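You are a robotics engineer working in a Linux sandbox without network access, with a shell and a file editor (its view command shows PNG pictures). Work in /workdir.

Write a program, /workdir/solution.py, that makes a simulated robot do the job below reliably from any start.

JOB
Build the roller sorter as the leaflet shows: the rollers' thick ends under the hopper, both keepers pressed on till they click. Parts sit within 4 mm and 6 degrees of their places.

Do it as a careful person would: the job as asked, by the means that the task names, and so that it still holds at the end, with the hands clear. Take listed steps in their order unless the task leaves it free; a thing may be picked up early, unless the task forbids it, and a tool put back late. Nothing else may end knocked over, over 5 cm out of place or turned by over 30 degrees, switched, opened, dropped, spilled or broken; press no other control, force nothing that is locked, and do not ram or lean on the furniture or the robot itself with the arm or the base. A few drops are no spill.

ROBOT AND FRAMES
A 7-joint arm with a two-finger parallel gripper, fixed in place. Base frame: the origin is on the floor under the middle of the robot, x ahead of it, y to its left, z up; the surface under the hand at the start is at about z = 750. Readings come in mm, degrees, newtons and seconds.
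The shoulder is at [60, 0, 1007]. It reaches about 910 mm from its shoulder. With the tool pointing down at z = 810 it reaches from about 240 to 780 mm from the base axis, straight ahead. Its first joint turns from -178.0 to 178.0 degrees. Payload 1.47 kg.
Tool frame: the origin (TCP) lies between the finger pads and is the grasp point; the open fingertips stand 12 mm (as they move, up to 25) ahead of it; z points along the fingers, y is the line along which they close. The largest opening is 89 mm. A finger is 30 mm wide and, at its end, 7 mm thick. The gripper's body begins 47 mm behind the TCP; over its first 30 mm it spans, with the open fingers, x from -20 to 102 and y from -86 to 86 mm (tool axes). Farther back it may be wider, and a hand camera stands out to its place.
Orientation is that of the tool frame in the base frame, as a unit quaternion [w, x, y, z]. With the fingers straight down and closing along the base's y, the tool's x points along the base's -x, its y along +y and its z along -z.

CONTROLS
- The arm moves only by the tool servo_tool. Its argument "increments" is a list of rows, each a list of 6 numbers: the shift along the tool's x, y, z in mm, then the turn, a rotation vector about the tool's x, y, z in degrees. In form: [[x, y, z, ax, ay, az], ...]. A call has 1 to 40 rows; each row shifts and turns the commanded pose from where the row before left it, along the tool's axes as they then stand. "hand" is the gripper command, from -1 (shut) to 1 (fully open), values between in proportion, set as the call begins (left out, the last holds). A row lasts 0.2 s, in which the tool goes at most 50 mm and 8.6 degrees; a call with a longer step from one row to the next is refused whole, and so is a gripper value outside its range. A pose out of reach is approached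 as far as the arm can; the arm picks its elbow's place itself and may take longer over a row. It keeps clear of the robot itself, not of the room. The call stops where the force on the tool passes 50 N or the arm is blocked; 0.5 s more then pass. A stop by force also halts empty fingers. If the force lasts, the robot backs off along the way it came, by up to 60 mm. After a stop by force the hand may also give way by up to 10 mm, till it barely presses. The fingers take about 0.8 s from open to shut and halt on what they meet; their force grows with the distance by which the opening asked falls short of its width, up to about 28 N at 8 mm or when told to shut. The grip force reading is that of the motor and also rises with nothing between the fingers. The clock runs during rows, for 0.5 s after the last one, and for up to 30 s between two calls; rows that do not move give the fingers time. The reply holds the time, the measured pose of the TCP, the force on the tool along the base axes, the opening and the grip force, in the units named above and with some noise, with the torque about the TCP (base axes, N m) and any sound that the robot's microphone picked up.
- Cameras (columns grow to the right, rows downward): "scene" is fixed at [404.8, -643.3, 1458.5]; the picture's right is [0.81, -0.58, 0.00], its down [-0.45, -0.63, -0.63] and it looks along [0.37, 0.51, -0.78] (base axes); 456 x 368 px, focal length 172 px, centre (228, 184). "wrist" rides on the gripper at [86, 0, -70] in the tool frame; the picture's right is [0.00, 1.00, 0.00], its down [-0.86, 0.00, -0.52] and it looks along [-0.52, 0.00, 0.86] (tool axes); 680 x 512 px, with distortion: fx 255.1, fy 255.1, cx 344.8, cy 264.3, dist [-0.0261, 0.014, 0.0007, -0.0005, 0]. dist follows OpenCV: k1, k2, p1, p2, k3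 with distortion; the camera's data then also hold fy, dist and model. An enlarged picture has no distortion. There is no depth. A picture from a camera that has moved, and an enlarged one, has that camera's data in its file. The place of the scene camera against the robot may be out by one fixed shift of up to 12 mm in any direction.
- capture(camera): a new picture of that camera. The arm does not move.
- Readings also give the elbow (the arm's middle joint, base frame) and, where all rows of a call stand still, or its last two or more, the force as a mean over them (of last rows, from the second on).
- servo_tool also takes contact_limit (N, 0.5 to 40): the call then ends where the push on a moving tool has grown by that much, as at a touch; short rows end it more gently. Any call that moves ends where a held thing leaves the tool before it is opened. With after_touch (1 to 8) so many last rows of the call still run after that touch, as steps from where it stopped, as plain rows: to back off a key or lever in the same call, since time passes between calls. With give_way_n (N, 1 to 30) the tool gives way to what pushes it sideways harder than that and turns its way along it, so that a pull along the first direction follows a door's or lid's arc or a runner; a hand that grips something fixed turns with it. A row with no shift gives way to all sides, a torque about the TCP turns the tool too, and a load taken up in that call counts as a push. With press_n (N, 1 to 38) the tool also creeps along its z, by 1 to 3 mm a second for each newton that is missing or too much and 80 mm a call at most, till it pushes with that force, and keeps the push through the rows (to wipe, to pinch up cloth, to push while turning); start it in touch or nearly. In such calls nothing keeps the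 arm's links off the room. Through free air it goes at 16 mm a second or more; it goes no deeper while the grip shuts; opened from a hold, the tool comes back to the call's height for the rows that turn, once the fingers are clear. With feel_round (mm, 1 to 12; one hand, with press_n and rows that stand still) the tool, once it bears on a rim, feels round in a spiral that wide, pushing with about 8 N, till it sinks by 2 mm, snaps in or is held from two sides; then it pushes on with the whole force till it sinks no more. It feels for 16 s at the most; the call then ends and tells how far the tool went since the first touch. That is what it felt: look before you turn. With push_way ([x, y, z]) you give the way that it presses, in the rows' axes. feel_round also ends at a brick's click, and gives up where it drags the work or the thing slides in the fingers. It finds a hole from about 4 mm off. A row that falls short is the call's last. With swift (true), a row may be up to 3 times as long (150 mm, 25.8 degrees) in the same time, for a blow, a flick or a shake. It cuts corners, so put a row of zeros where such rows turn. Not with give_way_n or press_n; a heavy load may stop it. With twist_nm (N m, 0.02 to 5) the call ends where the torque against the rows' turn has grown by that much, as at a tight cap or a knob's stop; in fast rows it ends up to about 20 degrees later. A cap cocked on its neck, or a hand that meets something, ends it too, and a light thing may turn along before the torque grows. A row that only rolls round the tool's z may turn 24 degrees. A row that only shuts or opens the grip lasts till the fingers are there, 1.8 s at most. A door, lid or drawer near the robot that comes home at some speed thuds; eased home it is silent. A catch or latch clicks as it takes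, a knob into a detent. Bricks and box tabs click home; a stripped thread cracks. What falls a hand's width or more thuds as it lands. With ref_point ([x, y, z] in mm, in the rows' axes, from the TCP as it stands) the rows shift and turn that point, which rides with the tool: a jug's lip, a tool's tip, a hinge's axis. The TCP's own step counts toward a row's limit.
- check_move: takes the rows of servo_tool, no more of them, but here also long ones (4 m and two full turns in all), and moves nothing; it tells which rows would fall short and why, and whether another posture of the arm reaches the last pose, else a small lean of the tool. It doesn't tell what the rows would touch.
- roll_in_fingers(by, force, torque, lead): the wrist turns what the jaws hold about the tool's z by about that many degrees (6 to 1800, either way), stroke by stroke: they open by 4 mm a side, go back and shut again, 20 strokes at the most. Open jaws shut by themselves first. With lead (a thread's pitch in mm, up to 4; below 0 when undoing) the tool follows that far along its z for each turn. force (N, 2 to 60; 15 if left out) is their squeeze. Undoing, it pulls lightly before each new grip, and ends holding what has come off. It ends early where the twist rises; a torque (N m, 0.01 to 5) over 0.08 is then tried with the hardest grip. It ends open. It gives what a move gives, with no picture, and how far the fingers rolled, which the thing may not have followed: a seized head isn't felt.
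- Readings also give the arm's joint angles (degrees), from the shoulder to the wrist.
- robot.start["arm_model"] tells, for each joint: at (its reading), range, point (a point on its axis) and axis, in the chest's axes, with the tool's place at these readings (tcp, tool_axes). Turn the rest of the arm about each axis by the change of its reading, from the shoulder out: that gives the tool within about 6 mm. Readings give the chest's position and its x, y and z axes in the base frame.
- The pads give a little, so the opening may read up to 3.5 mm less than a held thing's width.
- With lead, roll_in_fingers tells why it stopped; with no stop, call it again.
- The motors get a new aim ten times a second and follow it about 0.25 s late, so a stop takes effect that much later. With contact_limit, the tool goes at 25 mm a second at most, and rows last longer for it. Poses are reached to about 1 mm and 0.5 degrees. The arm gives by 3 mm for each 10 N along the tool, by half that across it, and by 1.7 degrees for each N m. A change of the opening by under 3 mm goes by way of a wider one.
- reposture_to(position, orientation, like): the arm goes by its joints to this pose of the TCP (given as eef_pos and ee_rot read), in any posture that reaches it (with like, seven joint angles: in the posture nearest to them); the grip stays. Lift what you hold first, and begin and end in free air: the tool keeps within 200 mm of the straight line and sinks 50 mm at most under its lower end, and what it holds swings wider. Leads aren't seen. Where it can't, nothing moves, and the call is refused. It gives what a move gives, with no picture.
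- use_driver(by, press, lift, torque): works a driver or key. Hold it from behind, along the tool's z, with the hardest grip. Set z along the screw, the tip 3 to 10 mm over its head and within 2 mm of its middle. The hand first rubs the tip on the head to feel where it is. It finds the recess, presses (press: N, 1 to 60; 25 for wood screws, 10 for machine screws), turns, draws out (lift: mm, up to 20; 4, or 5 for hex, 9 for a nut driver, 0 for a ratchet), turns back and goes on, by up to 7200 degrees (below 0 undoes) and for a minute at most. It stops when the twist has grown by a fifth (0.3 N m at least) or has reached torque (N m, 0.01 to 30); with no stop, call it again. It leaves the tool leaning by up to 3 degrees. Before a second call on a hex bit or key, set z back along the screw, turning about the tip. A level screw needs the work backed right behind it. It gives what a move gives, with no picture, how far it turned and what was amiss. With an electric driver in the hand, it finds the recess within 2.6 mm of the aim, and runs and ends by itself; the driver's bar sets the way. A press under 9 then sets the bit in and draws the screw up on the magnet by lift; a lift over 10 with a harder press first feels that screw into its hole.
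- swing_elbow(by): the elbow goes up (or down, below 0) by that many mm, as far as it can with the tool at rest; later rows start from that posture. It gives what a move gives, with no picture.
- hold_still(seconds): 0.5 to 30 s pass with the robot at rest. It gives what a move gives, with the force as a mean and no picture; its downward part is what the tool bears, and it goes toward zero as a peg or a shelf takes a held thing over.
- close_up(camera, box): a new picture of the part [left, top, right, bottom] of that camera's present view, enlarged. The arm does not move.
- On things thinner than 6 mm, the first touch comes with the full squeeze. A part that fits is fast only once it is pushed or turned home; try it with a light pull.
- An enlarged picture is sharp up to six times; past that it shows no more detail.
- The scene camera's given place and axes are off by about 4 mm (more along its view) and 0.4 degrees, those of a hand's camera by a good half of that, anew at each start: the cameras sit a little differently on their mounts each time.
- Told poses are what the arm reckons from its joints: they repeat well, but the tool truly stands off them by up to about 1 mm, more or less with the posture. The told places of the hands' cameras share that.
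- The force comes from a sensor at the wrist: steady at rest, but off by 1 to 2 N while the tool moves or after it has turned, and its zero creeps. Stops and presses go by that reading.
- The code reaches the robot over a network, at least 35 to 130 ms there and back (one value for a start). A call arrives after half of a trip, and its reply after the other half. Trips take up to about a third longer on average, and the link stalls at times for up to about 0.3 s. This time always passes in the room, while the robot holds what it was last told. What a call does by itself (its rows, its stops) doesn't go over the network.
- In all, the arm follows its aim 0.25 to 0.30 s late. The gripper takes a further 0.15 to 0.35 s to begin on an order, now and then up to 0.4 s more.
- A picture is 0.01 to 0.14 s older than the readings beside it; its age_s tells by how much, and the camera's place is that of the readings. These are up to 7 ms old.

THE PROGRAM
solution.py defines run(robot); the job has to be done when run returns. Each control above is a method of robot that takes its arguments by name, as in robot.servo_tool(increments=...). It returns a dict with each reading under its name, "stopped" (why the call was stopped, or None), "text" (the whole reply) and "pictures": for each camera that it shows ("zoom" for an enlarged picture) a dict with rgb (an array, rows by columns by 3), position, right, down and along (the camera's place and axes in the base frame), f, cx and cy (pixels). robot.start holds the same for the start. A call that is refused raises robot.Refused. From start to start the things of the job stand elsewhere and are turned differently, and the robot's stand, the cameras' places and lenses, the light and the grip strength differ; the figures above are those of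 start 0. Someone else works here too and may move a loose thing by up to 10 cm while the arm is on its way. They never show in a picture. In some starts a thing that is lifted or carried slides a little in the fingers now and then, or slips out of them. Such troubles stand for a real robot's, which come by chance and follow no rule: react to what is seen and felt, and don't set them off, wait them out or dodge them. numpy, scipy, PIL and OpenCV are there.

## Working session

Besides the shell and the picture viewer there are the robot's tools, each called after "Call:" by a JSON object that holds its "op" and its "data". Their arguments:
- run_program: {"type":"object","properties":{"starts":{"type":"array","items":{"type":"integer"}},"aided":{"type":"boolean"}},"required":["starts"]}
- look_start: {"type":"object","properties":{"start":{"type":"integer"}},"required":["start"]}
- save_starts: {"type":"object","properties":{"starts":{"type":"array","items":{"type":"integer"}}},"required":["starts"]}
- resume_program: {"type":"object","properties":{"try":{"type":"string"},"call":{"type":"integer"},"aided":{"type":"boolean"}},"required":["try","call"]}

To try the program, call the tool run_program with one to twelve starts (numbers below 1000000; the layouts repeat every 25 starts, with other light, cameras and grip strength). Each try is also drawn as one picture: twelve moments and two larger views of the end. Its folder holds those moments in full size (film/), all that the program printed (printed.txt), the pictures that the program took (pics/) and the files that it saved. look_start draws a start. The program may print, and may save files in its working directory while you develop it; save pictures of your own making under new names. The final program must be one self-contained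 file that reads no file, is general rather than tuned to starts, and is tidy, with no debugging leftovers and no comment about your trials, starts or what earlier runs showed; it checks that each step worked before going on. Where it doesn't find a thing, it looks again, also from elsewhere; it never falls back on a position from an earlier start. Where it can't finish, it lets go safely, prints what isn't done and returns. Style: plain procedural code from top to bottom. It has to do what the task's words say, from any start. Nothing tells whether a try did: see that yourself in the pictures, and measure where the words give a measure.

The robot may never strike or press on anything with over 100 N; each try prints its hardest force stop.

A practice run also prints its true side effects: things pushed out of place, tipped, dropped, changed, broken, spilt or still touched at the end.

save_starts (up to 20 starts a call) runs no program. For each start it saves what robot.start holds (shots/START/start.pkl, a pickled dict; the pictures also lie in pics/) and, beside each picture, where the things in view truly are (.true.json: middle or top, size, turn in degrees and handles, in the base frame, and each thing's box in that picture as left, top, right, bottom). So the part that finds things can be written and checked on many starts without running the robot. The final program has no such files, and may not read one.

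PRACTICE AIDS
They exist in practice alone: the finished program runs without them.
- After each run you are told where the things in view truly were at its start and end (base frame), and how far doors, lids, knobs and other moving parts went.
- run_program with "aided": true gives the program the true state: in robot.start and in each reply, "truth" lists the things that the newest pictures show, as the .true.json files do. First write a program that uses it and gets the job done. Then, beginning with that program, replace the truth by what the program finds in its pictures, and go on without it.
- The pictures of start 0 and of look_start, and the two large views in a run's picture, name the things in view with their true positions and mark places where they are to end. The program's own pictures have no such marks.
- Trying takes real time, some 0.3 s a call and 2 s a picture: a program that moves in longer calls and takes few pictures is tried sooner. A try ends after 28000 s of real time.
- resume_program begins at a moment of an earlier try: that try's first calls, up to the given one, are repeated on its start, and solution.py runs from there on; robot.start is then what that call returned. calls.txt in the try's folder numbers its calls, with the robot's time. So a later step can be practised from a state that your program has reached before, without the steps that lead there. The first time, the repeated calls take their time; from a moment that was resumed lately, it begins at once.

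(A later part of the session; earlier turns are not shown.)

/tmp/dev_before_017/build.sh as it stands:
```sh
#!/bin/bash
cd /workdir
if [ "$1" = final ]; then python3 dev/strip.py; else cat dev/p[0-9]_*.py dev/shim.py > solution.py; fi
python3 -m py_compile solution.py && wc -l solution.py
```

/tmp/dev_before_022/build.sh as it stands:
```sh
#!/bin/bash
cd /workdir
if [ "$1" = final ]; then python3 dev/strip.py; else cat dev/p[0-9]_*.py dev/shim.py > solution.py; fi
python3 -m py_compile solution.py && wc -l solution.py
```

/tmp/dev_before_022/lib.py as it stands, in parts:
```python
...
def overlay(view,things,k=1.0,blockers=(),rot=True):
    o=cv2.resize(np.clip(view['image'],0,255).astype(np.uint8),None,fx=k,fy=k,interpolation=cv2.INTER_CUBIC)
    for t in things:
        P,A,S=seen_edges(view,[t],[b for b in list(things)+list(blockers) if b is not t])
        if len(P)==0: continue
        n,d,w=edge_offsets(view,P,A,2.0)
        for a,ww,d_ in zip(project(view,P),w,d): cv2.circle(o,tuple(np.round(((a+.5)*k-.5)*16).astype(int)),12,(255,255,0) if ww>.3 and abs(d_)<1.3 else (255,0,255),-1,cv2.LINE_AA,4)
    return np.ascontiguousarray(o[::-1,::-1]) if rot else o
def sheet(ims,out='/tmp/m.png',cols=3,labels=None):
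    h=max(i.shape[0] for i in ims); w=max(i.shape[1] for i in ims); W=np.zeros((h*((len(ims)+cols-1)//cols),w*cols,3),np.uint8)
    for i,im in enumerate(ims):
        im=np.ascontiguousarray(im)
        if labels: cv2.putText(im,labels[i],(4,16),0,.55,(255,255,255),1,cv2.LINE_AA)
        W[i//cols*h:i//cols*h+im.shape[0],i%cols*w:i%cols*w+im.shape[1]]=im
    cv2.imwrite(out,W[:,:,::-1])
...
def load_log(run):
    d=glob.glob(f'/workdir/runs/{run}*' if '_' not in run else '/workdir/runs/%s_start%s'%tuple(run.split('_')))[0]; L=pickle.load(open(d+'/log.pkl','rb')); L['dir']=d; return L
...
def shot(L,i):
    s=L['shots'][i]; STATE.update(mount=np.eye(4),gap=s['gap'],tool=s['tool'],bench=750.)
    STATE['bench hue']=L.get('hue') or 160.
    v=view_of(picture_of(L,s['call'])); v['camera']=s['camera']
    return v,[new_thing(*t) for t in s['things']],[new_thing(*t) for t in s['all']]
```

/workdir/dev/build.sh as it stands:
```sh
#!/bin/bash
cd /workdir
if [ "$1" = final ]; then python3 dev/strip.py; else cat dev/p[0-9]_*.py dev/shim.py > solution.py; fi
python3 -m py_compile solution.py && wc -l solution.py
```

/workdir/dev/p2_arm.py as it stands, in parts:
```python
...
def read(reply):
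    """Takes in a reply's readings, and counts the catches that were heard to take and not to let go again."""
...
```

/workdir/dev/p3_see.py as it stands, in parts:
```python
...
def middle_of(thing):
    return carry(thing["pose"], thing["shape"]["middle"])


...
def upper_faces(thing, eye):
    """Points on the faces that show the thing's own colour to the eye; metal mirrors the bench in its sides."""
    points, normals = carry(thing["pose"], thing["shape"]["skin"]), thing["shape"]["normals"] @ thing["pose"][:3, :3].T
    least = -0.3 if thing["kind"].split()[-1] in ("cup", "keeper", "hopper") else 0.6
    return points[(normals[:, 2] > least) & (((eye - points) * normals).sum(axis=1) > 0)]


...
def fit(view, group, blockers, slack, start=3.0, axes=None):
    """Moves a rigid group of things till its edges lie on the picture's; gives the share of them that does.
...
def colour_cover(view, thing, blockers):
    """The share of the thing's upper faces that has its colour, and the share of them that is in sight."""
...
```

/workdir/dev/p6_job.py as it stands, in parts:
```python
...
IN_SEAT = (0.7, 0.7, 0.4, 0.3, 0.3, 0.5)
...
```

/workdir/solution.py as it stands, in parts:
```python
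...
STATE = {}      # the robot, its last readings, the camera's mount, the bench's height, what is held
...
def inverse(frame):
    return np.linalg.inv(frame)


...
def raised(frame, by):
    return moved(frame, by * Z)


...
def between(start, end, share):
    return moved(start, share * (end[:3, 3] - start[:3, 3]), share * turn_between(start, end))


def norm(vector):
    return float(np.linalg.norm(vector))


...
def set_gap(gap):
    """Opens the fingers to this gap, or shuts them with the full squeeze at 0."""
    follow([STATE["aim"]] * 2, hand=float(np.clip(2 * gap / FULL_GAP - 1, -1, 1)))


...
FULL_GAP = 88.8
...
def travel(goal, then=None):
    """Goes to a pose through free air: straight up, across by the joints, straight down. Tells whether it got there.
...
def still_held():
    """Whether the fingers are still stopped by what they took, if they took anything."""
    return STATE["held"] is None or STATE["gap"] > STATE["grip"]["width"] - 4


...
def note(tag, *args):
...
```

View /tmp/m.png

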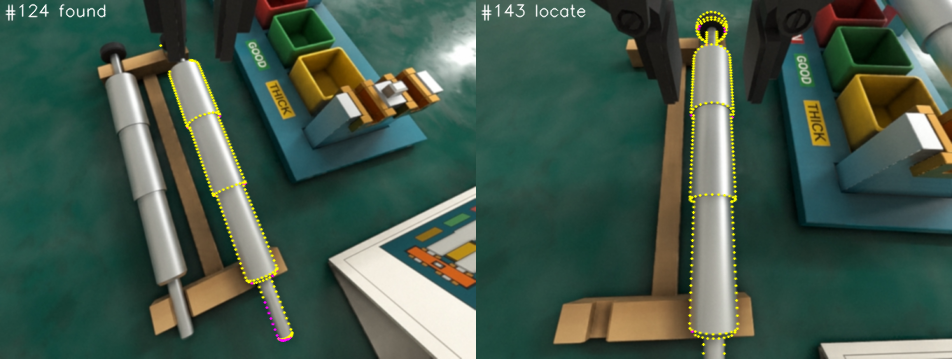

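Call:
{"op": "resume_program", "data": {"try": "023_start204", "call": 332, "aided": true}}

```text
start 204: the program ran to its end; ended at 886 s after 126 calls; force stops 0; side effects: none; picture: runs/024_start204/film.png
truly, at the start (base frame, mm): sorter bed middle [608.0, -54.0, 817.0], turned -2.0 degrees; red catch cup middle [719.0, -389.0, 771.0], turned -128.0 degrees; green catch cup middle [446.0, -295.0, 771.0], turned 166.0 degrees; yellow catch cup middle [453.0, -474.0, 771.0], turned 5.0 degrees; end frame middle [607.0, 227.0, 796.0], turned -109.0 degrees; bronze bearing middle [514.0, 362.0, 760.0], turned -83.0 degrees; bronze bearing middle [748.0, 179.0, 760.0], turned -118.0 degrees; end frame middle [576.0, 148.0, 796.0], turned -99.0 degrees; bronze bearing middle [438.0, 200.0, 760.0], turned 29.0 degrees; bronze bearing middle [542.0, 71.0, 760.0], turned -171.0 degrees; stepped roller middle [680.0, -201.0, 773.0], turned 92.0 degrees; stepped roller middle [683.0, -263.0, 773.0], turned 92.0 degrees; blue hopper middle [705.0, 332.0, 772.0], turned -161.0 degrees; orange keeper middle [397.0, 56.0, 756.0], turned 130.0 degrees; orange keeper middle [363.0, 259.0, 756.0], turned 151.0 degrees
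truly, at the end (base frame, mm): sorter bed middle [608.0, -54.0, 817.0], turned -2.0 degrees; red catch cup middle [545.0, -51.0, 779.0], turned 178.0 degrees; green catch cup middle [608.0, -54.0, 779.0], turned 178.0 degrees; yellow catch cup middle [670.0, -57.0, 779.0], turned -2.0 degrees; end frame middle [719.0, -58.0, 805.0], turned 178.0 degrees; bronze bearing middle [719.0, -79.0, 830.0], turned 178.0 degrees; bronze bearing middle [720.0, -38.0, 830.0], turned -2.0 degrees; end frame middle [496.0, -49.0, 804.0], turned 178.0 degrees; stepped roller middle [601.0, -74.0, 833.0], turned 88.0 degrees; stepped roller middle [603.0, -33.0, 833.0], turned 88.0 degrees; blue hopper middle [541.0, -30.0, 875.0], turned -2.0 degrees; orange keeper middle [496.0, -49.0, 846.0], turned -2.0 degrees; orange keeper middle [719.0, -58.0, 846.0], turned -2.0 degrees; roller rest middle [688.0, -231.0, 763.0], turned 2.0 degrees; leaflet middle [902.0, 80.0, 883.0], turned -88.0 degrees
truly, parts that move: second cardboard box left flap turns from -90 (shut) to 60 (open) degrees: 7 at the start, 7 to 7 on the way, 7 at the end
undone []
calls 126 cpu 72 0 NO PLAN roller|0 LOST roller|51 HEARD snap|64 STOPPED servo_tool stopped|65 SLIPPED 0.00 [363.|67 LOST keeper|87 SLID 1.00 [-2.43|91 HEARD snap
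```

```bash
cd /workdir; cat > dev/stress.py <<'E'
_carry_over = carry_over
DICE = None
DROPPED = []
def carry_over(goal, height):
    global DICE
    if DICE is None: DICE = np.random.default_rng(int(abs(STATE['mount'][0, 3]) * 1e6))
    thing = STATE['held']; tool = raised(goal @ inverse(STATE['in hand']), height)
    far = norm((tool - STATE['tool'])[:2, 3]) > 100
    if still_held() and far and len(DROPPED) < 5 and DICE.random() < (0.5 if thing['kind'] in ('roller', 'hopper') else 0.25):
        start = raised(STATE['aim'], max(0, 900 + 60 * DICE.random() - STATE['aim'][2, 3])); share = 0.1 + 0.65 * DICE.random()
        mid = between(start, raised(tool, max(0, start[2, 3] - tool[2, 3])), share)
        if travel(mid) and still_held():
            DROPPED.append(thing['kind']); set_gap(FULL_GAP); note('DROPPED', thing['kind'], round(share, 2)); set_gap(0); return False
    return _carry_over(goal, height)
E
dev/build.sh; cat dev/stress.py >> solution.py
```

```text
1944 solution.py
```

Call:
{"op": "run_program", "data": {"starts": [225,226,228,230,233,237], "aided": true}}

```text
start 225: the program ran to its end; ended at 1137 s after 594 calls; force stops 0; side effects: none; picture: runs/025_start225/film.png
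truly, at the start (base frame, mm): sorter bed middle [499.0, -9.0, 817.0], turned 132.0 degrees; red catch cup middle [719.0, -376.0, 771.0], turned -24.0 degrees; green catch cup middle [702.0, -56.0, 771.0], turned 63.0 degrees; yellow catch cup middle [419.0, -383.0, 771.0], turned -156.0 degrees; end frame middle [582.0, 230.0, 796.0], turned -69.0 degrees; bronze bearing middle [661.0, 217.0, 760.0], turned -97.0 degrees; bronze bearing middle [666.0, 285.0, 760.0], turned -47.0 degrees; end frame middle [480.0, 249.0, 796.0], turned -86.0 degrees; bronze bearing middle [343.0, 179.0, 760.0], turned 96.0 degrees; bronze bearing middle [563.0, 335.0, 760.0], turned -38.0 degrees; stepped roller middle [599.0, -232.0, 773.0], turned 94.0 degrees; stepped roller middle [604.0, -293.0, 773.0], turned 94.0 degrees; blue hopper middle [829.0, 271.0, 772.0], turned -51.0 degrees; orange keeper middle [363.0, 343.0, 756.0], turned -128.0 degrees; orange keeper middle [510.0, 436.0, 756.0], turned 156.0 degrees
truly, at the end (base frame, mm): sorter bed middle [499.0, -9.0, 817.0], turned 132.0 degrees; red catch cup middle [541.0, -57.0, 779.0], turned -48.0 degrees; green catch cup middle [499.0, -9.0, 779.0], turned -48.0 degrees; yellow catch cup middle [456.0, 38.0, 779.0], turned -47.0 degrees; end frame middle [574.0, -92.0, 804.0], turned -48.0 degrees; bronze bearing middle [559.0, -106.0, 830.0], turned -48.0 degrees; bronze bearing middle [438.0, 86.0, 830.0], turned -48.0 degrees; end frame middle [423.0, 73.0, 805.0], turned -48.0 degrees; bronze bearing middle [589.0, -79.0, 830.0], turned 132.0 degrees; bronze bearing middle [408.0, 59.0, 830.0], turned -48.0 degrees; stepped roller middle [488.0, -29.0, 833.0], turned -138.0 degrees; stepped roller middle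 [519.0, -1.0, 833.0], turned -138.0 degrees; blue hopper middle [529.0, -74.0, 875.0], turned 132.0 degrees; orange keeper middle [574.0, -92.0, 846.0], turned 133.0 degrees; orange keeper middle [423.0, 73.0, 846.0], turned -48.0 degrees; roller rest middle [608.0, -261.0, 763.0], turned 4.0 degrees
truly, parts that move: second cardboard box left flap turns from -90 (shut) to 60 (open) degrees: 7 at the start, 7 to 7 on the way, 7 at the end
The sorter is built.
calls 594 cpu 237 52 SLID 0.45 [-4.69|52 ASIDE red cup|53 STOPPED servo_tool stopped|54 SLIPPED 0.00 [530.5|56 LOST red cup|92 ASKEW red cup|107 SLID 0.93 [-1.19|151 HEARD thud|151 DROPPED yellow cup|153 SLIPPED 0.00 [|155 LOST yellow cup|197 DROPPED frame 0.74|199 SLIPPED 0.00 [577.7|201 LOST frame|267 STOPPED servo_tool stopped|376 DROPPED roller 0.48|378 SLIPPED 0.00 [|380 LOST roller|419 ASKEW roller 0.84|434 SLID 0.96 [-2.81|487 STOPPED servo_tool stopped|487 HEARD snap|503 HEARD thud|503 DROPPED keeper 0.73|505 SLIPPED 0.00 [454.|507 LOST keeper|524 HEARD thud|524 DROPPED keeper 0.31|526 SLIPPED 0.00 [452

start 226: the program ran to its end; ended at 888 s after 506 calls; force stops 0; side effects: rs bearing11 was dropped, not set down; rs frame1 was dropped, not set down; picture: runs/025_start226/film.png
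truly, at the start (base frame, mm): sorter bed middle [553.0, -79.0, 817.0], turned 180.0 degrees; red catch cup middle [643.0, -503.0, 771.0], turned -14.0 degrees; green catch cup middle [441.0, -340.0, 771.0], turned -54.0 degrees; yellow catch cup middle [744.0, -138.0, 771.0], turned 97.0 degrees; end frame middle [647.0, 172.0, 796.0], turned -86.0 degrees; bronze bearing middle [765.0, 327.0, 760.0], turned 150.0 degrees; bronze bearing middle [705.0, 110.0, 760.0], turned 160.0 degrees; end frame middle [612.0, 240.0, 796.0], turned -63.0 degrees; bronze bearing middle [592.0, 319.0, 760.0], turned -49.0 degrees; bronze bearing middle [556.0, 382.0, 760.0], turned 171.0 degrees; stepped roller middle [723.0, -244.0, 773.0], turned 74.0 degrees; stepped roller middle [707.0, -304.0, 773.0], turned 74.0 degrees; blue hopper middle [786.0, 98.0, 772.0], turned -15.0 degrees; orange keeper middle [768.0, -15.0, 756.0], turned 155.0 degrees; orange keeper middle [588.0, 93.0, 756.0], turned 159.0 degrees; roller rest middle [721.0, -275.0, 763.0], turned -16.0 degrees
truly, at the end (base frame, mm): sorter bed middle [553.0, -79.0, 817.0], turned 180.0 degrees; red catch cup middle [616.0, -80.0, 779.0], turned 180.0 degrees; green catch cup middle [553.0, -78.0, 779.0], turned -1.0 degrees; yellow catch cup middle [490.0, -79.0, 779.0], turned 180.0 degrees; end frame middle [665.0, -80.0, 804.0], turned 180.0 degrees; bronze bearing middle [441.0, -58.0, 830.0], turned 0.0 degrees; bronze bearing middle [665.0, -100.0, 830.0], turned 0.0 degrees; end frame middle [441.0, -79.0, 805.0], turned 0.0 degrees; bronze bearing middle [665.0, -60.0, 830.0], turned 180.0 degrees; bronze bearing middle [441.0, -99.0, 830.0], turned 0.0 degrees; stepped roller middle [560.0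, -100.0, 833.0], turned -90.0 degrees; stepped roller middle [560.0, -58.0, 833.0], turned -90.0 degrees; blue hopper middle [621.0, -100.0, 875.0], turned 180.0 degrees; orange keeper middle [665.0, -80.0, 846.0], turned -180.0 degrees; orange keeper middle [441.0, -79.0, 846.0], turned 179.0 degrees; roller rest middle [721.0, -276.0, 763.0], turned -16.0 degrees
truly, parts that move: second cardboard box left flap turns from -90 (shut) to 60 (open) degrees: 7 at the start, 7 to 7 on the way, 7 at the end
The sorter is built.
calls 506 cpu 132 48 HEARD thud|48 DROPPED red cup|50 SLIPPED 0.00 [|52 LOST red cup|95 SLID 0.85 [-1.35|164 DROPPED frame 0.47|166 SLIPPED 0.00 [532.3|168 LOST frame|172 GONE 0.00 1.00|183 ASIDE frame|188 HEARD thud|188 DROPPED frame 0.55|189 SLIPPED 0.00 [|191 LOST frame|226 HEARD thud|226 DROPPED frame 0.12|228 SLIPPED 0.00 [440.|230 LOST frame|316 HEARD thud|316 DROPPED bearing 0.60|318 SLIPPED 0.00 [486.7|320 LOST bearing|443 HEARD snap|466 HEARD snap|485 SLID 0.89 [|490 SLID 0.91 [-12.23|490 STUCK hopper|496 SLID 0.95 [-1.31

start 228: the program ran to its end; ended at 2246 s after 1080 calls; force stops 0; side effects: none; picture: runs/025_start228/film.png
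truly, at the start (base frame, mm): sorter bed middle [563.0, 2.0, 817.0], turned -86.0 degrees; red catch cup middle [725.0, -422.0, 771.0], turned -115.0 degrees; green catch cup middle [377.0, -388.0, 771.0], turned 8.0 degrees; yellow catch cup middle [620.0, -368.0, 771.0], turned 108.0 degrees; end frame middle [534.0, 232.0, 796.0], turned -88.0 degrees; bronze bearing middle [464.0, 417.0, 760.0], turned -163.0 degrees; bronze bearing middle [385.0, 261.0, 760.0], turned 54.0 degrees; end frame middle [402.0, 152.0, 796.0], turned -70.0 degrees; bronze bearing middle [777.0, 386.0, 760.0], turned 178.0 degrees; bronze bearing middle [678.0, 256.0, 760.0], turned -111.0 degrees; stepped roller middle [591.0, -210.0, 773.0], turned 100.0 degrees; stepped roller middle [601.0, -272.0, 773.0], turned 100.0 degrees; blue hopper middle [741.0, 147.0, 772.0], turned -69.0 degrees; orange keeper middle [422.0, 338.0, 756.0], turned -112.0 degrees; orange keeper middle [755.0, 272.0, 756.0], turned 121.0 degrees
truly, at the end (base frame, mm): sorter bed middle [557.0, 3.0, 817.0], turned -84.0 degrees; red catch cup middle [551.0, 66.0, 779.0], turned -84.0 degrees; green catch cup middle [558.0, 3.0, 779.0], turned -84.0 degrees; yellow catch cup middle [564.0, -59.0, 779.0], turned 96.0 degrees; end frame middle [546.0, 114.0, 804.0], turned -84.0 degrees; bronze bearing middle [566.0, 116.0, 830.0], turned 96.0 degrees; end frame middle [570.0, -109.0, 805.0], turned -84.0 degrees; bronze bearing middle [590.0, -107.0, 830.0], turned -84.0 degrees; bronze bearing middle [550.0, -111.0, 830.0], turned -84.0 degrees; stepped roller middle [578.0, 11.0, 833.0], turned 6.0 degrees; stepped roller middle [537.0, 7.0, 833.0], turned 6.0 degrees; blue hopper middle [571.0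, 72.0, 875.0], turned -84.0 degrees; orange keeper middle [546.0, 114.0, 846.0], turned -84.0 degrees; orange keeper middle [570.0, -109.0, 846.0], turned 96.0 degrees; leaflet middle [916.0, 15.0, 883.0], turned -90.0 degrees; roller rest middle [602.0, -240.0, 763.0], turned 10.0 degrees
truly, parts that move: second cardboard box left flap turns from -90 (shut) to 60 (open) degrees: 7 at the start, 7 to 7 on the way, 7 at the end
The sorter is built.
calls 1080 cpu 420 48 LOST red cup|64 REFUSED reposture_to it|65 REFUSED reposture_to it|77 STOPPED servo_tool stopped|93 HEARD thud|93 DROPPED green cup|95 SLIPPED 0.00 [|97 LOST green cup|114 DROPPED green cup|116 SLIPPED 0.00 [|118 LOST green cup|174 DROPPED yellow cup|176 SLIPPED 0.00 [|178 LOST yellow cup|204 HEARD thud|204 DROPPED yellow cup|206 SLIPPED 0.00 [|208 LOST yellow cup|228 SLID 0.82 [-5.12|233 STOPPED servo_tool stopped|235 STUCK yellow cup|243 STUCK yellow cup|251 STUCK yellow cup|257 STOPPED servo_tool stopped|259 STUCK yellow cup|267 STUCK yellow cup|275 STUCK yellow cup|283 STUCK yellow cup|

start 230: the program ran to its end; ended at 1420 s after 572 calls; force stops 0; side effects: none; picture: runs/025_start230/film.png
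truly, at the start (base frame, mm): sorter bed middle [463.0, 25.0, 817.0], turned 66.0 degrees; red catch cup middle [782.0, -305.0, 771.0], turned 78.0 degrees; green catch cup middle [664.0, -398.0, 771.0], turned 14.0 degrees; yellow catch cup middle [488.0, -371.0, 771.0], turned -11.0 degrees; end frame middle [657.0, 268.0, 796.0], turned -63.0 degrees; bronze bearing middle [795.0, 351.0, 760.0], turned -16.0 degrees; bronze bearing middle [422.0, 257.0, 760.0], turned 60.0 degrees; end frame middle [550.0, 240.0, 796.0], turned -107.0 degrees; bronze bearing middle [403.0, 350.0, 760.0], turned 33.0 degrees; bronze bearing middle [707.0, 80.0, 760.0], turned -70.0 degrees; stepped roller middle [533.0, -206.0, 773.0], turned 99.0 degrees; stepped roller middle [543.0, -267.0, 773.0], turned 99.0 degrees; blue hopper middle [637.0, 380.0, 772.0], turned 132.0 degrees; orange keeper middle [739.0, 192.0, 756.0], turned 169.0 degrees; orange keeper middle [694.0, -78.0, 756.0], turned 29.0 degrees; roller rest middle [544.0, -235.0, 763.0], turned 9.0 degrees
truly, at the end (base frame, mm): sorter bed middle [463.0, 25.0, 817.0], turned 66.0 degrees; red catch cup middle [437.0, -33.0, 779.0], turned -114.0 degrees; green catch cup middle [621.0, -222.0, 796.0], turned -81.0 degrees; yellow catch cup middle [488.0, -371.0, 771.0], turned -11.0 degrees; end frame middle [657.0, 268.0, 796.0], turned -63.0 degrees; bronze bearing middle [795.0, 351.0, 760.0], turned -16.0 degrees; bronze bearing middle [422.0, 257.0, 760.0], turned 60.0 degrees; end frame middle [550.0, 240.0, 796.0], turned -107.0 degrees; bronze bearing middle [403.0, 350.0, 760.0], turned 33.0 degrees; bronze bearing middle [707.0, 80.0, 760.0], turned -70.0 degrees; stepped roller middle [533.0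, -206.0, 773.0], turned 99.0 degrees; stepped roller middle [543.0, -267.0, 773.0], turned 99.0 degrees; blue hopper middle [637.0, 380.0, 772.0], turned 132.0 degrees; orange keeper middle [739.0, 192.0, 756.0], turned 169.0 degrees; orange keeper middle [694.0, -78.0, 756.0], turned 29.0 degrees; roller rest middle [544.0, -235.0, 763.0], turned 9.0 degrees
Not done: green cup, yellow cup, frame, frame, bearing, bearing, bearing, bearing, roller, roller, keeper, keeper, hopper
calls 572 cpu 923 49 SLID 0.97 [-0.69|68 REFUSED reposture_to it|69 REFUSED reposture_to it|74 DROPPED green cup|76 SLIPPED 0.00 [|78 LOST green cup|83 NO PLAN green|83 LOST green cup|115 ASKEW green cup|115 NO PLAN green|115 LOST green cup|147 ASKEW green cup|147 NO PLAN green|147 LOST green cup|153 NO PLAN green|153 LOST green cup|184 ASKEW green cup|184 NO PLAN green|184 LOST green cup|218 ASKEW green cup|218 NO PLAN green|218 LOST green cup|249 ASKEW green cup|252 LOST green cup|258 NO PLAN green|258 LOST green cup|289 ASKEW green cup|289 NO PLAN green|289 LOST green cup|323 ASKEW green cup|323 NO PLAN gree

start 233: the program ran to its end; ended at 959 s after 509 calls; force stops 0; side effects: none; picture: runs/025_start233/film.png
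truly, at the start (base frame, mm): sorter bed middle [525.0, -90.0, 817.0], turned -14.0 degrees; red catch cup middle [742.0, -430.0, 771.0], turned 85.0 degrees; green catch cup middle [399.0, -298.0, 771.0], turned 58.0 degrees; yellow catch cup middle [509.0, -472.0, 771.0], turned 2.0 degrees; end frame middle [619.0, 152.0, 796.0], turned -104.0 degrees; bronze bearing middle [584.0, 90.0, 760.0], turned -167.0 degrees; bronze bearing middle [491.0, 218.0, 760.0], turned 147.0 degrees; end frame middle [612.0, 218.0, 796.0], turned -80.0 degrees; bronze bearing middle [714.0, 284.0, 760.0], turned 47.0 degrees; bronze bearing middle [483.0, 347.0, 760.0], turned -162.0 degrees; stepped roller middle [672.0, -244.0, 773.0], turned 96.0 degrees; stepped roller middle [679.0, -306.0, 773.0], turned 96.0 degrees; blue hopper middle [720.0, 417.0, 772.0], turned 109.0 degrees; orange keeper middle [742.0, 96.0, 756.0], turned 5.0 degrees; orange keeper middle [817.0, 280.0, 756.0], turned -74.0 degrees; roller rest middle [682.0, -274.0, 763.0], turned 6.0 degrees
truly, at the end (base frame, mm): sorter bed middle [525.0, -90.0, 817.0], turned -14.0 degrees; red catch cup middle [464.0, -75.0, 779.0], turned 166.0 degrees; green catch cup middle [525.0, -90.0, 779.0], turned 166.0 degrees; yellow catch cup middle [586.0, -105.0, 779.0], turned -14.0 degrees; end frame middle [417.0, -62.0, 804.0], turned -14.0 degrees; end frame middle [634.0, -117.0, 805.0], turned -14.0 degrees; bronze bearing middle [638.0, -97.0, 830.0], turned 166.0 degrees; bronze bearing middle [629.0, -137.0, 830.0], turned 166.0 degrees; stepped roller middle [524.0, -68.0, 833.0], turned 76.0 degrees; stepped roller middle [514.0, -108.0, 833.0], turned 76.0 degrees; blue hopper middle [465.0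, -53.0, 875.0], turned -14.0 degrees; orange keeper middle [417.0, -62.0, 846.0], turned 166.0 degrees; orange keeper middle [634.0, -117.0, 846.0], turned -14.0 degrees; roller rest middle [682.0, -274.0, 763.0], turned 6.0 degrees; leaflet middle [921.0, 22.0, 883.0], turned -90.0 degrees
truly, parts that move: second cardboard box left flap turns from -90 (shut) to 60 (open) degrees: 7 at the start, 7 to 7 on the way, 7 at the end
The sorter is built.
calls 509 cpu 159 73 HEARD thud|73 DROPPED green cup|75 SLIPPED 0.00 [|77 LOST green cup|102 SLID 0.93 [-1.04|196 STUCK bearing|216 HEARD thud|216 DROPPED bearing 0.17|218 SLIPPED 0.00 [478.5|220 LOST bearing|290 STUCK bearing|336 DROPPED roller 0.22|338 SLIPPED 0.00 [|340 LOST roller|390 STOPPED servo_tool stopped|390 HEARD snap|414 HEARD snap|429 DROPPED hopper 0.41|431 SLIPPED 0.00 [598.3|433 LOST hopper|454 HEARD thud|454 DROPPED hopper 0.37|456 SLIPPED 0.00 [437.9|458 LOST hopper

start 237: the program ran to its end; ended at 1278 s after 598 calls; force stops 0; side effects: none; picture: runs/025_start237/film.png
truly, at the start (base frame, mm): sorter bed middle [563.0, 4.0, 817.0], turned 1.0 degrees; red catch cup middle [487.0, -363.0, 771.0], turned 119.0 degrees; green catch cup middle [455.0, -148.0, 771.0], turned 87.0 degrees; yellow catch cup middle [643.0, -350.0, 771.0], turned -16.0 degrees; end frame middle [534.0, 272.0, 796.0], turned -110.0 degrees; bronze bearing middle [419.0, 338.0, 760.0], turned 118.0 degrees; bronze bearing middle [622.0, 126.0, 760.0], turned 124.0 degrees; end frame middle [502.0, 328.0, 796.0], turned -97.0 degrees; bronze bearing middle [536.0, 191.0, 760.0], turned 71.0 degrees; bronze bearing middle [577.0, 455.0, 760.0], turned 2.0 degrees; stepped roller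 middle [674.0, -139.0, 773.0], turned 80.0 degrees; stepped roller middle [663.0, -200.0, 773.0], turned 80.0 degrees; blue hopper middle [746.0, 337.0, 772.0], turned -29.0 degrees; orange keeper middle [627.0, 331.0, 756.0], turned 151.0 degrees; orange keeper middle [734.0, 171.0, 756.0], turned 85.0 degrees; roller rest middle [675.0, -170.0, 763.0], turned -10.0 degrees
truly, at the end (base frame, mm): sorter bed middle [563.0, 4.0, 817.0], turned 1.0 degrees; red catch cup middle [500.0, 4.0, 779.0], turned 1.0 degrees; green catch cup middle [563.0, 4.0, 779.0], turned -180.0 degrees; yellow catch cup middle [626.0, 4.0, 779.0], turned 1.0 degrees; end frame middle [451.0, 2.0, 805.0], turned -180.0 degrees; bronze bearing middle [676.0, 25.0, 830.0], turned -180.0 degrees; bronze bearing middle [451.0, -18.0, 830.0], turned 0.0 degrees; end frame middle [675.0, 5.0, 805.0], turned 0.0 degrees; bronze bearing middle [451.0, 23.0, 830.0], turned -179.0 degrees; bronze bearing middle [675.0, -15.0, 830.0], turned -180.0 degrees; stepped roller middle [664.0, -87.0, 766.0], turned 98.0 degrees; stepped roller middle [555.0, 24.0, 833.0], turned 91.0 degrees; blue hopper middle [746.0, 337.0, 772.0], turned -29.0 degrees; orange keeper middle [627.0, 331.0, 756.0], turned 151.0 degrees; orange keeper middle [753.0, 211.0, 756.0], turned 60.0 degrees; roller rest middle [675.0, -175.0, 763.0], turned -10.0 degrees
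truly, parts that move: second cardboard box left flap turns from -90 (shut) to 60 (open) degrees: 7 at the start, 7 to 7 on the way, 7 at the end
Not done: roller, keeper, keeper, hopper
calls 598 cpu 480 73 DROPPED green cup|75 SLIPPED 0.00 [509.8|77 LOST green cup|115 STOPPED servo_tool stopped|116 SLIPPED 0.00 [|118 LOST yellow cup|136 SLID 0.94 [-0.07|180 HEARD thud|180 DROPPED frame 0.44|182 SLIPPED 0.00 [578.2|184 LOST frame|189 GONE 0.08 0.98|203 STOPPED servo_tool stopped|203 ASIDE frame|204 SLIPPED 0.00 [727.7|206 LOST frame|210 GONE 0.25 1.00|216 LOST frame|265 STUCK frame|273 SLID 1.00 [-2.15|273 STUCK frame|276 SLID 0.94 [|279 STUCK frame|326 SLID 1.00 [|354 STUCK bearing|356 ASIDE bearing|381 SLID 0.98 [-0.46|409 SLID 0.97 [|409 STUCK bearing|431 DROPPED roller 0.17|433 SLIPPED 0.0
```

```bash
cd /workdir; export OMP_NUM_THREADS=1; N(){ awk -v a=$2 -v b=$3 '$1>=a && $1<=b' runs/025_start$1/notes.txt | grep -v -E " (travel|sorter|seek|seat) " | sed -E 's/ +/ /g; s/\[ /[/g' | cut -c1-120; }; N 230 74 153; echo; N 237 425 475 | head -40
```

```text
74 DROPPED green cup 0.39
76 SLIPPED 0.00 [583.8 -232.8 926.9]
78 LOST green cup@[662.8 -396.7 772.7]y14.5
83 rival 0.63 0.24 0.98 0.00 green cup@[621.9 -222.2 799.5]y-80.7 #31
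83 found green cup 0.98 0.00 green cup@[621.9 -222.2 799.5]y-80.7 #32
83 NO PLAN green cup@[621.9 -222.2 799.5]y-80.7
83 LOST green cup@[621.9 -222.2 799.5]y-80.7
108 found green cup 0.43 0.37 green cup@[605.6 -228.9 777.5]y8.9 #34
115 ASKEW green cup 0.74 0.00 green cup@[625.9 -174.9 841.2]y-132.1 #35
115 NO PLAN green cup@[625.9 -174.9 841.2]y-132.1
115 LOST green cup@[625.9 -174.9 841.2]y-132.1
120 found green cup 0.52 0.31 green cup@[615.4 -239.7 777.9]y-170.7 #37
139 found green cup 0.35 0.27 green cup@[606.7 -231.2 778.9]y-0.9 #38
147 ASKEW green cup 0.76 0.00 green cup@[626.1 -186.5 828.1]y-126.7 #39
147 NO PLAN green cup@[626.1 -186.5 828.1]y-126.7
147 LOST green cup@[626.1 -186.5 828.1]y-126.7
153 rival 0.57 0.26 0.91 0.00 green cup@[621.3 -221.1 798.5]y-80.5 #41
153 found green cup 0.91 0.00 green cup@[621.3 -221.1 798.5]y-80.5 #42
153 NO PLAN green cup@[621.3 -221.1 798.5]y-80.5
153 LOST green cup@[621.3 -221.1 798.5]y-80.5

425 down [-0.11 -0.04 1.19] [0.2 0.3 0. ]
426 shut 28.40 29 [-0.7 2.2 1.5]
427 lifted 28.40 [-0.2 0.2 -3.8]
431 DROPPED roller 0.17
433 SLIPPED 0.00 [652.9 -112.3 918.2]
435 LOST roller@[674.1 -140.4 774.2]y-10.3
440 found roller 0.96 0.00 roller@[664.6 -87.1 766.4]y-1.4 #169
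440 NO PLAN roller@[664.6 -87.1 766.4]y-1.4
440 plan roller 29 0.01 0.03 True [660.79 -201.24 793.63]
443 locate 0.98 roller@[662.9 -201.7 774.3]y-10.3 #170
446 down [-0.01 -0.23 0.78] [0.2 -0.1 0.2]
447 shut 28.70 29 [1. -0.2 0.3]
448 lifted 28.40 [0. 0. -3.7]
451 DROPPED roller 0.19
453 SLIPPED 0.00 [641.7 -160. 950. ]
455 LOST roller@[662.9 -201.7 774.3]y-10.3
464 rival 0.58 0.00 0.90 0.00 roller@[642.8 -163.8 780.5]y-0.7 #172
464 found roller 0.90 0.00 roller@[642.8 -163.8 780.5]y-0.7 #173
464 NO PLAN roller@[664.6 -87.1 766.4]y-1.4
464 plan roller 29 10.49 0.03 True [636.91 -163.7 800.59]
467 locate 0.86 roller@[642.8 -163. 780.8]y-0.7 #174
470 down [-1.09 0.44 0.45] [0. -0.1 -0.1]
471 shut 28.70 29 [0.6 0.2 -0.2]
472 lifted 28.70 [-0.1 0.1 -3.8]
```

```bash
cd /workdir; export OMP_NUM_THREADS=1; cat > /tmp/v25.py <<'E'
exec(open('/workdir/dev/lib.py').read())
ims=[];lab=[]
for run,ids in [('025_230',(32,34,35)),('025_237',(169,173,174))]:
    L=load_log(run)
    for i in ids:
        v,th,al=shot(L,i); ims.append(overlay(v,th,.6,al)); lab.append(f'{run} {i}')
sheet(ims,cols=3,labels=lab)
E
python3 /tmp/v25.py; awk '$1>=486 && $1<=520' runs/025_start237/notes.txt | grep -v -E " (travel|sorter|seek|seat) " | sed -E 's/ +/ /g; s/\[ /[/g' | cut -c1-120 | head -20
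```

```text
487 after 0.94 [-0.53 0.59 -0.78] [-0. 0.07 0.14] roller@[555.6 23.1 834.1]y0.6 #183
487 STEP roller (0, -20, 83)
487 NO PLAN roller@[664.6 -87.1 766.4]y-1.4
487 LOST roller@[664.6 -87.1 766.4]y-1.4
493 found roller 0.91 0.00 roller@[664.4 -87.8 766.8]y-1.4 #185
493 NO PLAN roller@[664.4 -87.8 766.8]y-1.4
493 LOST roller@[664.4 -87.8 766.8]y-1.4
498 found roller 0.91 0.00 roller@[664.4 -87.8 766.9]y-1.4 #187
498 NO PLAN roller@[664.4 -87.8 766.9]y-1.4
498 LOST roller@[664.4 -87.8 766.9]y-1.4
504 found roller 0.92 0.00 roller@[664.4 -87.8 766.7]y-1.4 #189
504 NO PLAN roller@[664.4 -87.8 766.7]y-1.4
504 LOST roller@[664.4 -87.8 766.7]y-1.4
510 found roller 0.91 0.00 roller@[664.4 -87.9 766.7]y-1.4 #191
510 NO PLAN roller@[664.4 -87.9 766.7]y-1.4
510 LOST roller@[664.4 -87.9 766.7]y-1.4
515 found roller 0.91 0.00 roller@[664.2 -87.8 766.7]y-1.4 #193
515 NO PLAN roller@[664.2 -87.8 766.7]y-1.4
515 LOST roller@[664.2 -87.8 766.7]y-1.4
520 found roller 0.93 0.00 roller@[664.3 -87.7 766.7]y-1.4 #195
```

View /tmp/m.png

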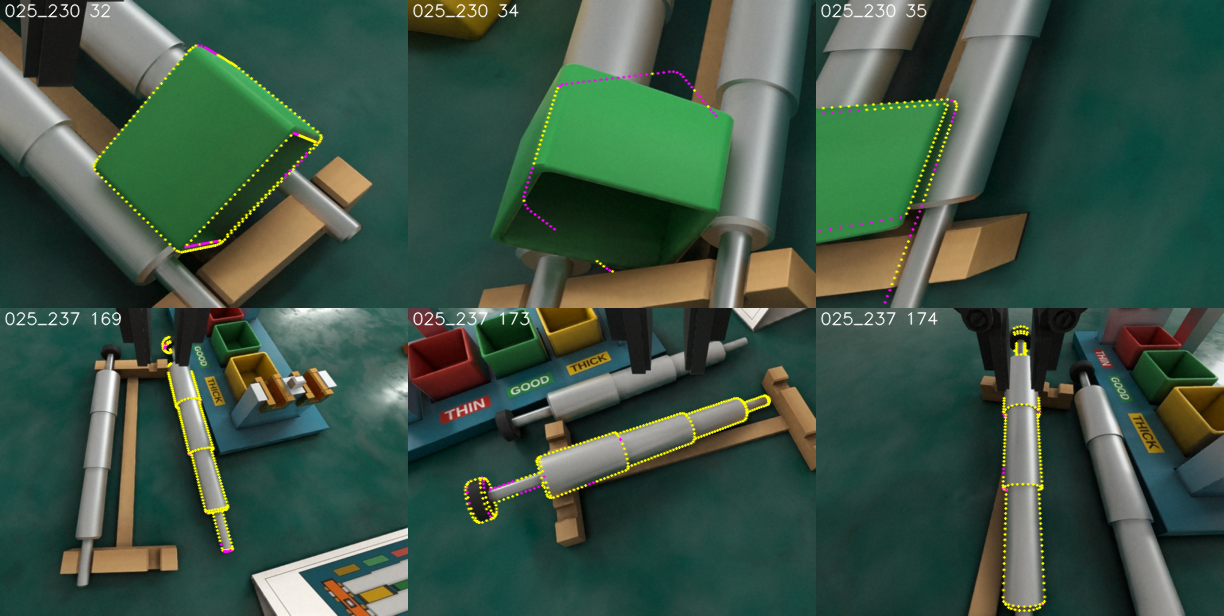

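```bash
cd /workdir; export OMP_NUM_THREADS=1; N(){ awk -v a=$2 -v b=$3 '$1>=a && $1<=b' runs/025_start$1/notes.txt | grep -v -E " (${4:-travel|sorter|seek|seat}) " | sed -E 's/ +/ /g; s/\[ /[/g' | cut -c1-110; }; N 228 204 236; echo ...; grep -E " (STEP|ASIDE|LOST|DROPPED|MISSED|BUMPED|OCCUPIED|NOT|NO|ASKEW) " runs/025_start228/notes.txt | awk '$1>236 {printf "%s %s %s|", $1,$2,$3}'; echo; N 225 376 425 "travel|sorter|seat"
```

```text
204 HEARD thud
204 DROPPED yellow cup 0.45
206 SLIPPED 0.00 [584.6 -153.4 949.3]
208 LOST yellow cup@[602.6 -241.5 794.7]y-79.7
213 rival 0.72 0.15 0.87 0.01 yellow cup@[620. -167.7 790.6]y94.3 #64
213 found yellow cup 0.87 0.01 yellow cup@[620. -167.7 790.6]y94.3 #65
213 plan yellow cup 52 26.46 0.23 True [620.8 -178.03 811.49]
216 locate 0.79 yellow cup@[617.1 -170.1 785. ]y94.1 #66
219 down [-0.59 -0.26 -0.61] [-0.3 0.2 -0.3]
220 shut 54.10 52 [-0.3 -0.1 0.5]
221 lifted 54.10 [0.2 0.1 -0.2]
228 SLID 0.82 [-5.12 0.65 8.55] [0.01 -0.91 -0.05] yellow cup@[566.1 -55.3 805.3]y93.6 #69
228 off [5.78 0.77 25.28] [0.73 0.16 -0.19]
230 held 0.85 [0.04 -0.03 -0. ] [0.01 -0.05 0.01] yellow cup@[566.2 -60.6 793. ]y93.8 #71
230 off [0.61 1.21 12.82] [-0.1 -0.08 0.03]
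232 lowered 7.29 [-0.6 -0.2 0.2] 0
233 STOPPED servo_tool stopped in row 3: it sank and bears again, or is held from two sides; the commanded pos
234 felt 8.22 [0.9 0.1 0.7]
235 held 0.81 [0.11 -0.08 0.12] [-0.02 -0.1 -0.02] yellow cup@[565.5 -63. 788.2]y93.6 #73
235 off [-1.69 2.23 8.31] [-0.06 -1.94 -0.28]
235 STUCK yellow cup@[565.5 -63. 788.2]y93.6
...
317 ASIDE yellow|351 STEP frame|375 STEP frame|398 STEP bearing|411 DROPPED bearing|415 LOST bearing@[678.1|421 NO PLAN|443 STEP bearing|443 NO PLAN|466 STEP bearing|466 NO PLAN|507 STEP bearing|507 NO PLAN|517 LOST bearing@[604.1|538 ASIDE bearing@[|566 ASIDE bearing@[|592 ASIDE bearing@[|620 ASIDE bearing@[|648 ASIDE bearing@[|674 LOST bearing@[400.5|719 ASIDE bearing@[|747 ASIDE bearing@[|775 ASIDE bearing@[|798 LOST bearing@[401.1|818 ASIDE bearing@[|844 ASIDE bearing@[|872 ASIDE bearing@[|895 LOST bearing@[400.6|912 LOST bearing@[323.1|939 STEP roller|963 STEP roller|987 STEP keeper|1001 LOST keeper@[422.|1028 STEP keeper|1050 STEP hopper|
376 DROPPED roller 0.48
378 SLIPPED 0.00 [545.6 -138.1 959. ]
380 LOST roller@[600.4 -231.9 774.2]y4.5
383 seek roller [572.93 -184.88 891.95]
385 seek roller [572.93 -184.88 891.95]
387 found roller 0.38 0.32 roller@[530.5 -119.7 776.2]y80.6 #129
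388 seek roller [304.36 291.12 751.33]
390 seek roller [404.5 160.62 751.33]
392 seek roller [440.1 0.02 751.33]
394 found roller 0.33 0.46 roller@[526. -154.5 768.8]y82.2 #130
395 seek roller [404.5 -160.57 751.33]
397 found roller 0.46 0.46 roller@[527.2 -120.4 776.4]y82.9 #131
398 found roller 0.41 0.42 roller@[525.9 -121. 768.6]y83.6 #132
399 seek roller [304.36 -291.07 751.33]
401 seek roller [458.63 -474.92 751.33]
404 seek roller [622.01 -262. 751.33]
406 found roller 0.42 0.39 roller@[808.7 14.4 768.5]y-92.1 #133
407 found roller 0.45 0.38 roller@[807.4 7.6 767.7]y-90.6 #134
409 seek roller [680.1 0.02 751.33]
411 seek roller [622.01 262.05 751.33]
413 found roller 0.40 0.40 roller@[810.6 -22.4 766.5]y91.2 #135
414 seek roller [458.63 474.97 751.33]
416 seek roller [499.82 -9.18 817.8 ]
418 found roller 0.43 0.43 roller@[489.4 -168.6 766.9]y100.0 #136
419 ASKEW roller 0.84 0.10 roller@[528.1 -129.9 845.2]y81.8 #137
419 plan roller 29 0.97 30.07 True [525.66 -146.68 859.16]
422 locate 0.80 roller@[527.5 -130.5 844.7]y82.1 #138
425 down [0.18 -0.49 0.85] [-0.1 0.2 0.4]
```

```bash
cd /workdir; export OMP_NUM_THREADS=1; N(){ awk -v a=$2 -v b=$3 '$1>=a && $1<=b' runs/025_start$1/notes.txt | grep -v -E " (${4:-travel|sorter|seek|seat}) " | sed -E 's/ +/ /g; s/\[ /[/g' | cut -c1-120; }; N 228 507 570 "travel|sorter|seek|down|lifted"; cat runs/02[0-5]_*/notes.txt | awk '$2=="shut" {d=$3-$4; k=$4; n[k]++; if(!(k in lo)||d<lo[k])lo[k]=d; if(!(k in hi)||d>hi[k])hi[k]=d; if (d<-1||d>1) o[k]=o[k]" "d} END{for(k in n) print k,n[k],lo[k],hi[k],o[k]}'
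```

```text
507 after 0.96 [-1.13 -0.92 -0.22] [0.02 0.16 0.41] bearing@[590.9 -109. 829.7]y94.2 #182
507 STEP bearing (112, -20, 70)
507 NO PLAN bearing@[603.6 168.7 763.4]y-85.4
511 locate 0.99 bearing@[604.1 169.1 764.4]y-85.7 #183
514 DRAWN 19.20 0.00 bearing@[604.1 169.1 764.4]y-85.7
517 LOST bearing@[604.1 169.1 764.4]y-85.7
523 found bearing 0.92 0.00 bearing@[595.9 218.1 763.7]y-120.0 #185
523 plan bearing 32 29.74 59.97 True [593.66 219.45 782.09]
526 locate 0.98 bearing@[595.8 218.1 764.5]y-120.1 #186
530 shut 32.00 32 [0. 0.4 0.2]
538 held 0.00 [-0.55 -0.66 -0.63] [0.04 -0.07 -0.03] bearing@[547.4 -112. 876.7]y95.6 #189
538 seat 0.98 frame@[570.3 -109.8 805.3]y96.1 #190
538 off [0.93 2.73 45.45] [-0.15 0.31 -0.53]
538 ASIDE bearing@[547.6 -111.3 875.9]y95.6
544 SLID 1.00 [-1.93 0.73 -0.21] [0.09 -0.41 -0.09] bearing@[399.8 197.3 814.8]y-14.5 #192
546 lowered -0.71 [-0.3 -0.2 0.5] 0
548 plan bearing 32 30.00 59.97 True [396.97 188.31 783.41]
552 locate 0.99 bearing@[399.8 199.3 764.6]y-14.3 #193
556 shut 32.00 32 [0.2 -0.2 0. ]
559 REFUSED reposture_to it found no way there; nothing moved
566 held 0.00 [0.19 -0.4 0.21] [-0.01 0.03 0.01] bearing@[548.1 -112.6 875.1]y95.9 #196
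566 seat 0.94 frame@[570.4 -109.7 805.6]y96.2 #197
566 off [-0.12 2.49 44.6 ] [0.1 0.32 -0.3 ]
566 ASIDE bearing@[548. -112.2 875.4]y95.9
12 1 -0.1 -0.1 
20 70 -0.2 0.2 
26 15 -0.2 0.1 
28 10 -0.2 0.2 
29 60 -0.7 2.6  2.6
32 129 -14.4 0.1  -14.4 -14.3
52 73 -14 2.1  -14 -14 -14 -13.9 2.1
54 48 -0.2 0.1 
84 59 -0.2 0.1 
```

```bash
cd /workdir; export OMP_NUM_THREADS=1; cat > /tmp/v26.py <<'E'
exec(open('/workdir/dev/lib.py').read())
L=load_log('025_228'); ims=[];lab=[]
for i in (183,189,192):
    v,th,al=shot(L,i); t=th[0]
    print(i,'fit',fit(v,[t],al,IN_SEAT,1.2),'cover',colour_cover(v,t,al), len(upper_faces(t,v['camera'][:3,3])), v['camera'][:3,3]-middle_of(t))
    ims+=[overlay(v,[t],.6,al)]; lab+=[str(i)]
sheet(ims,cols=3,labels=lab)
E
python3 /tmp/v26.py; awk '$1>=860 && $1<=939' runs/025_start228/notes.txt | grep -E " (plan|SLIPPED|LOST|MISSED|held) " | cut -c1-70
```

```text
183 fit 0.9818148585859577 cover (0.9554140127388535, 1.0) 228 [ 49.04  81.09 151.51]
189 fit 0.9933356886346631 cover (0.0, 0.0) 18 [-124.93  -10.67  -41.19]
192 fit 0.9896464559882155 cover (0.9615384615384616, 0.9285714285714286) 228 [ 11.74  40.09 125.48]
872 held 0.00 [ 0.18 -0.57  0.38] [ 0.   -0.19  0.01] bearing@[ 548.7 
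878 held 0.99 [0.09 0.03 0.29] [ 0.   -0.1  -0.01] bearing@[399.8 201.
882 plan bearing 32 30.00 59.83 True [399.34 197.44 783.08]
892 STOPPED servo_tool stopped in row 6: the held thing left the tool;
893 SLIPPED 0.00 [399.5 197.6 982. ]
895 LOST bearing@[400.6 200.1 764.5]y-14.4
900 plan bearing 32 0.07 0.24 True [322.66 331.57 778.67]
909 STOPPED servo_tool stopped in row 2: the held thing left the tool;
910 SLIPPED 0.00 [322.7 330.6 817.1]
912 LOST bearing@[323.1 331.  760.2]y48.3
918 plan bearing 32 0.01 0.26 True [335.4  347.98 777.13]
931 held 0.95 [-0.44  0.96 -0.41] [-0.01 -0.01 -0.  ] bearing@[ 550.8 
933 held 0.97 [ 0.72 -0.3   0.69] [ 0.01  0.23 -0.01] bearing@[ 551.  
936 held 0.98 [ 0.09 -0.01  0.17] [ 0.01  0.17 -0.  ] bearing@[ 549.5 
939 plan roller 29 0.01 0.29 True [ 589.62 -210.91  793.15]
```

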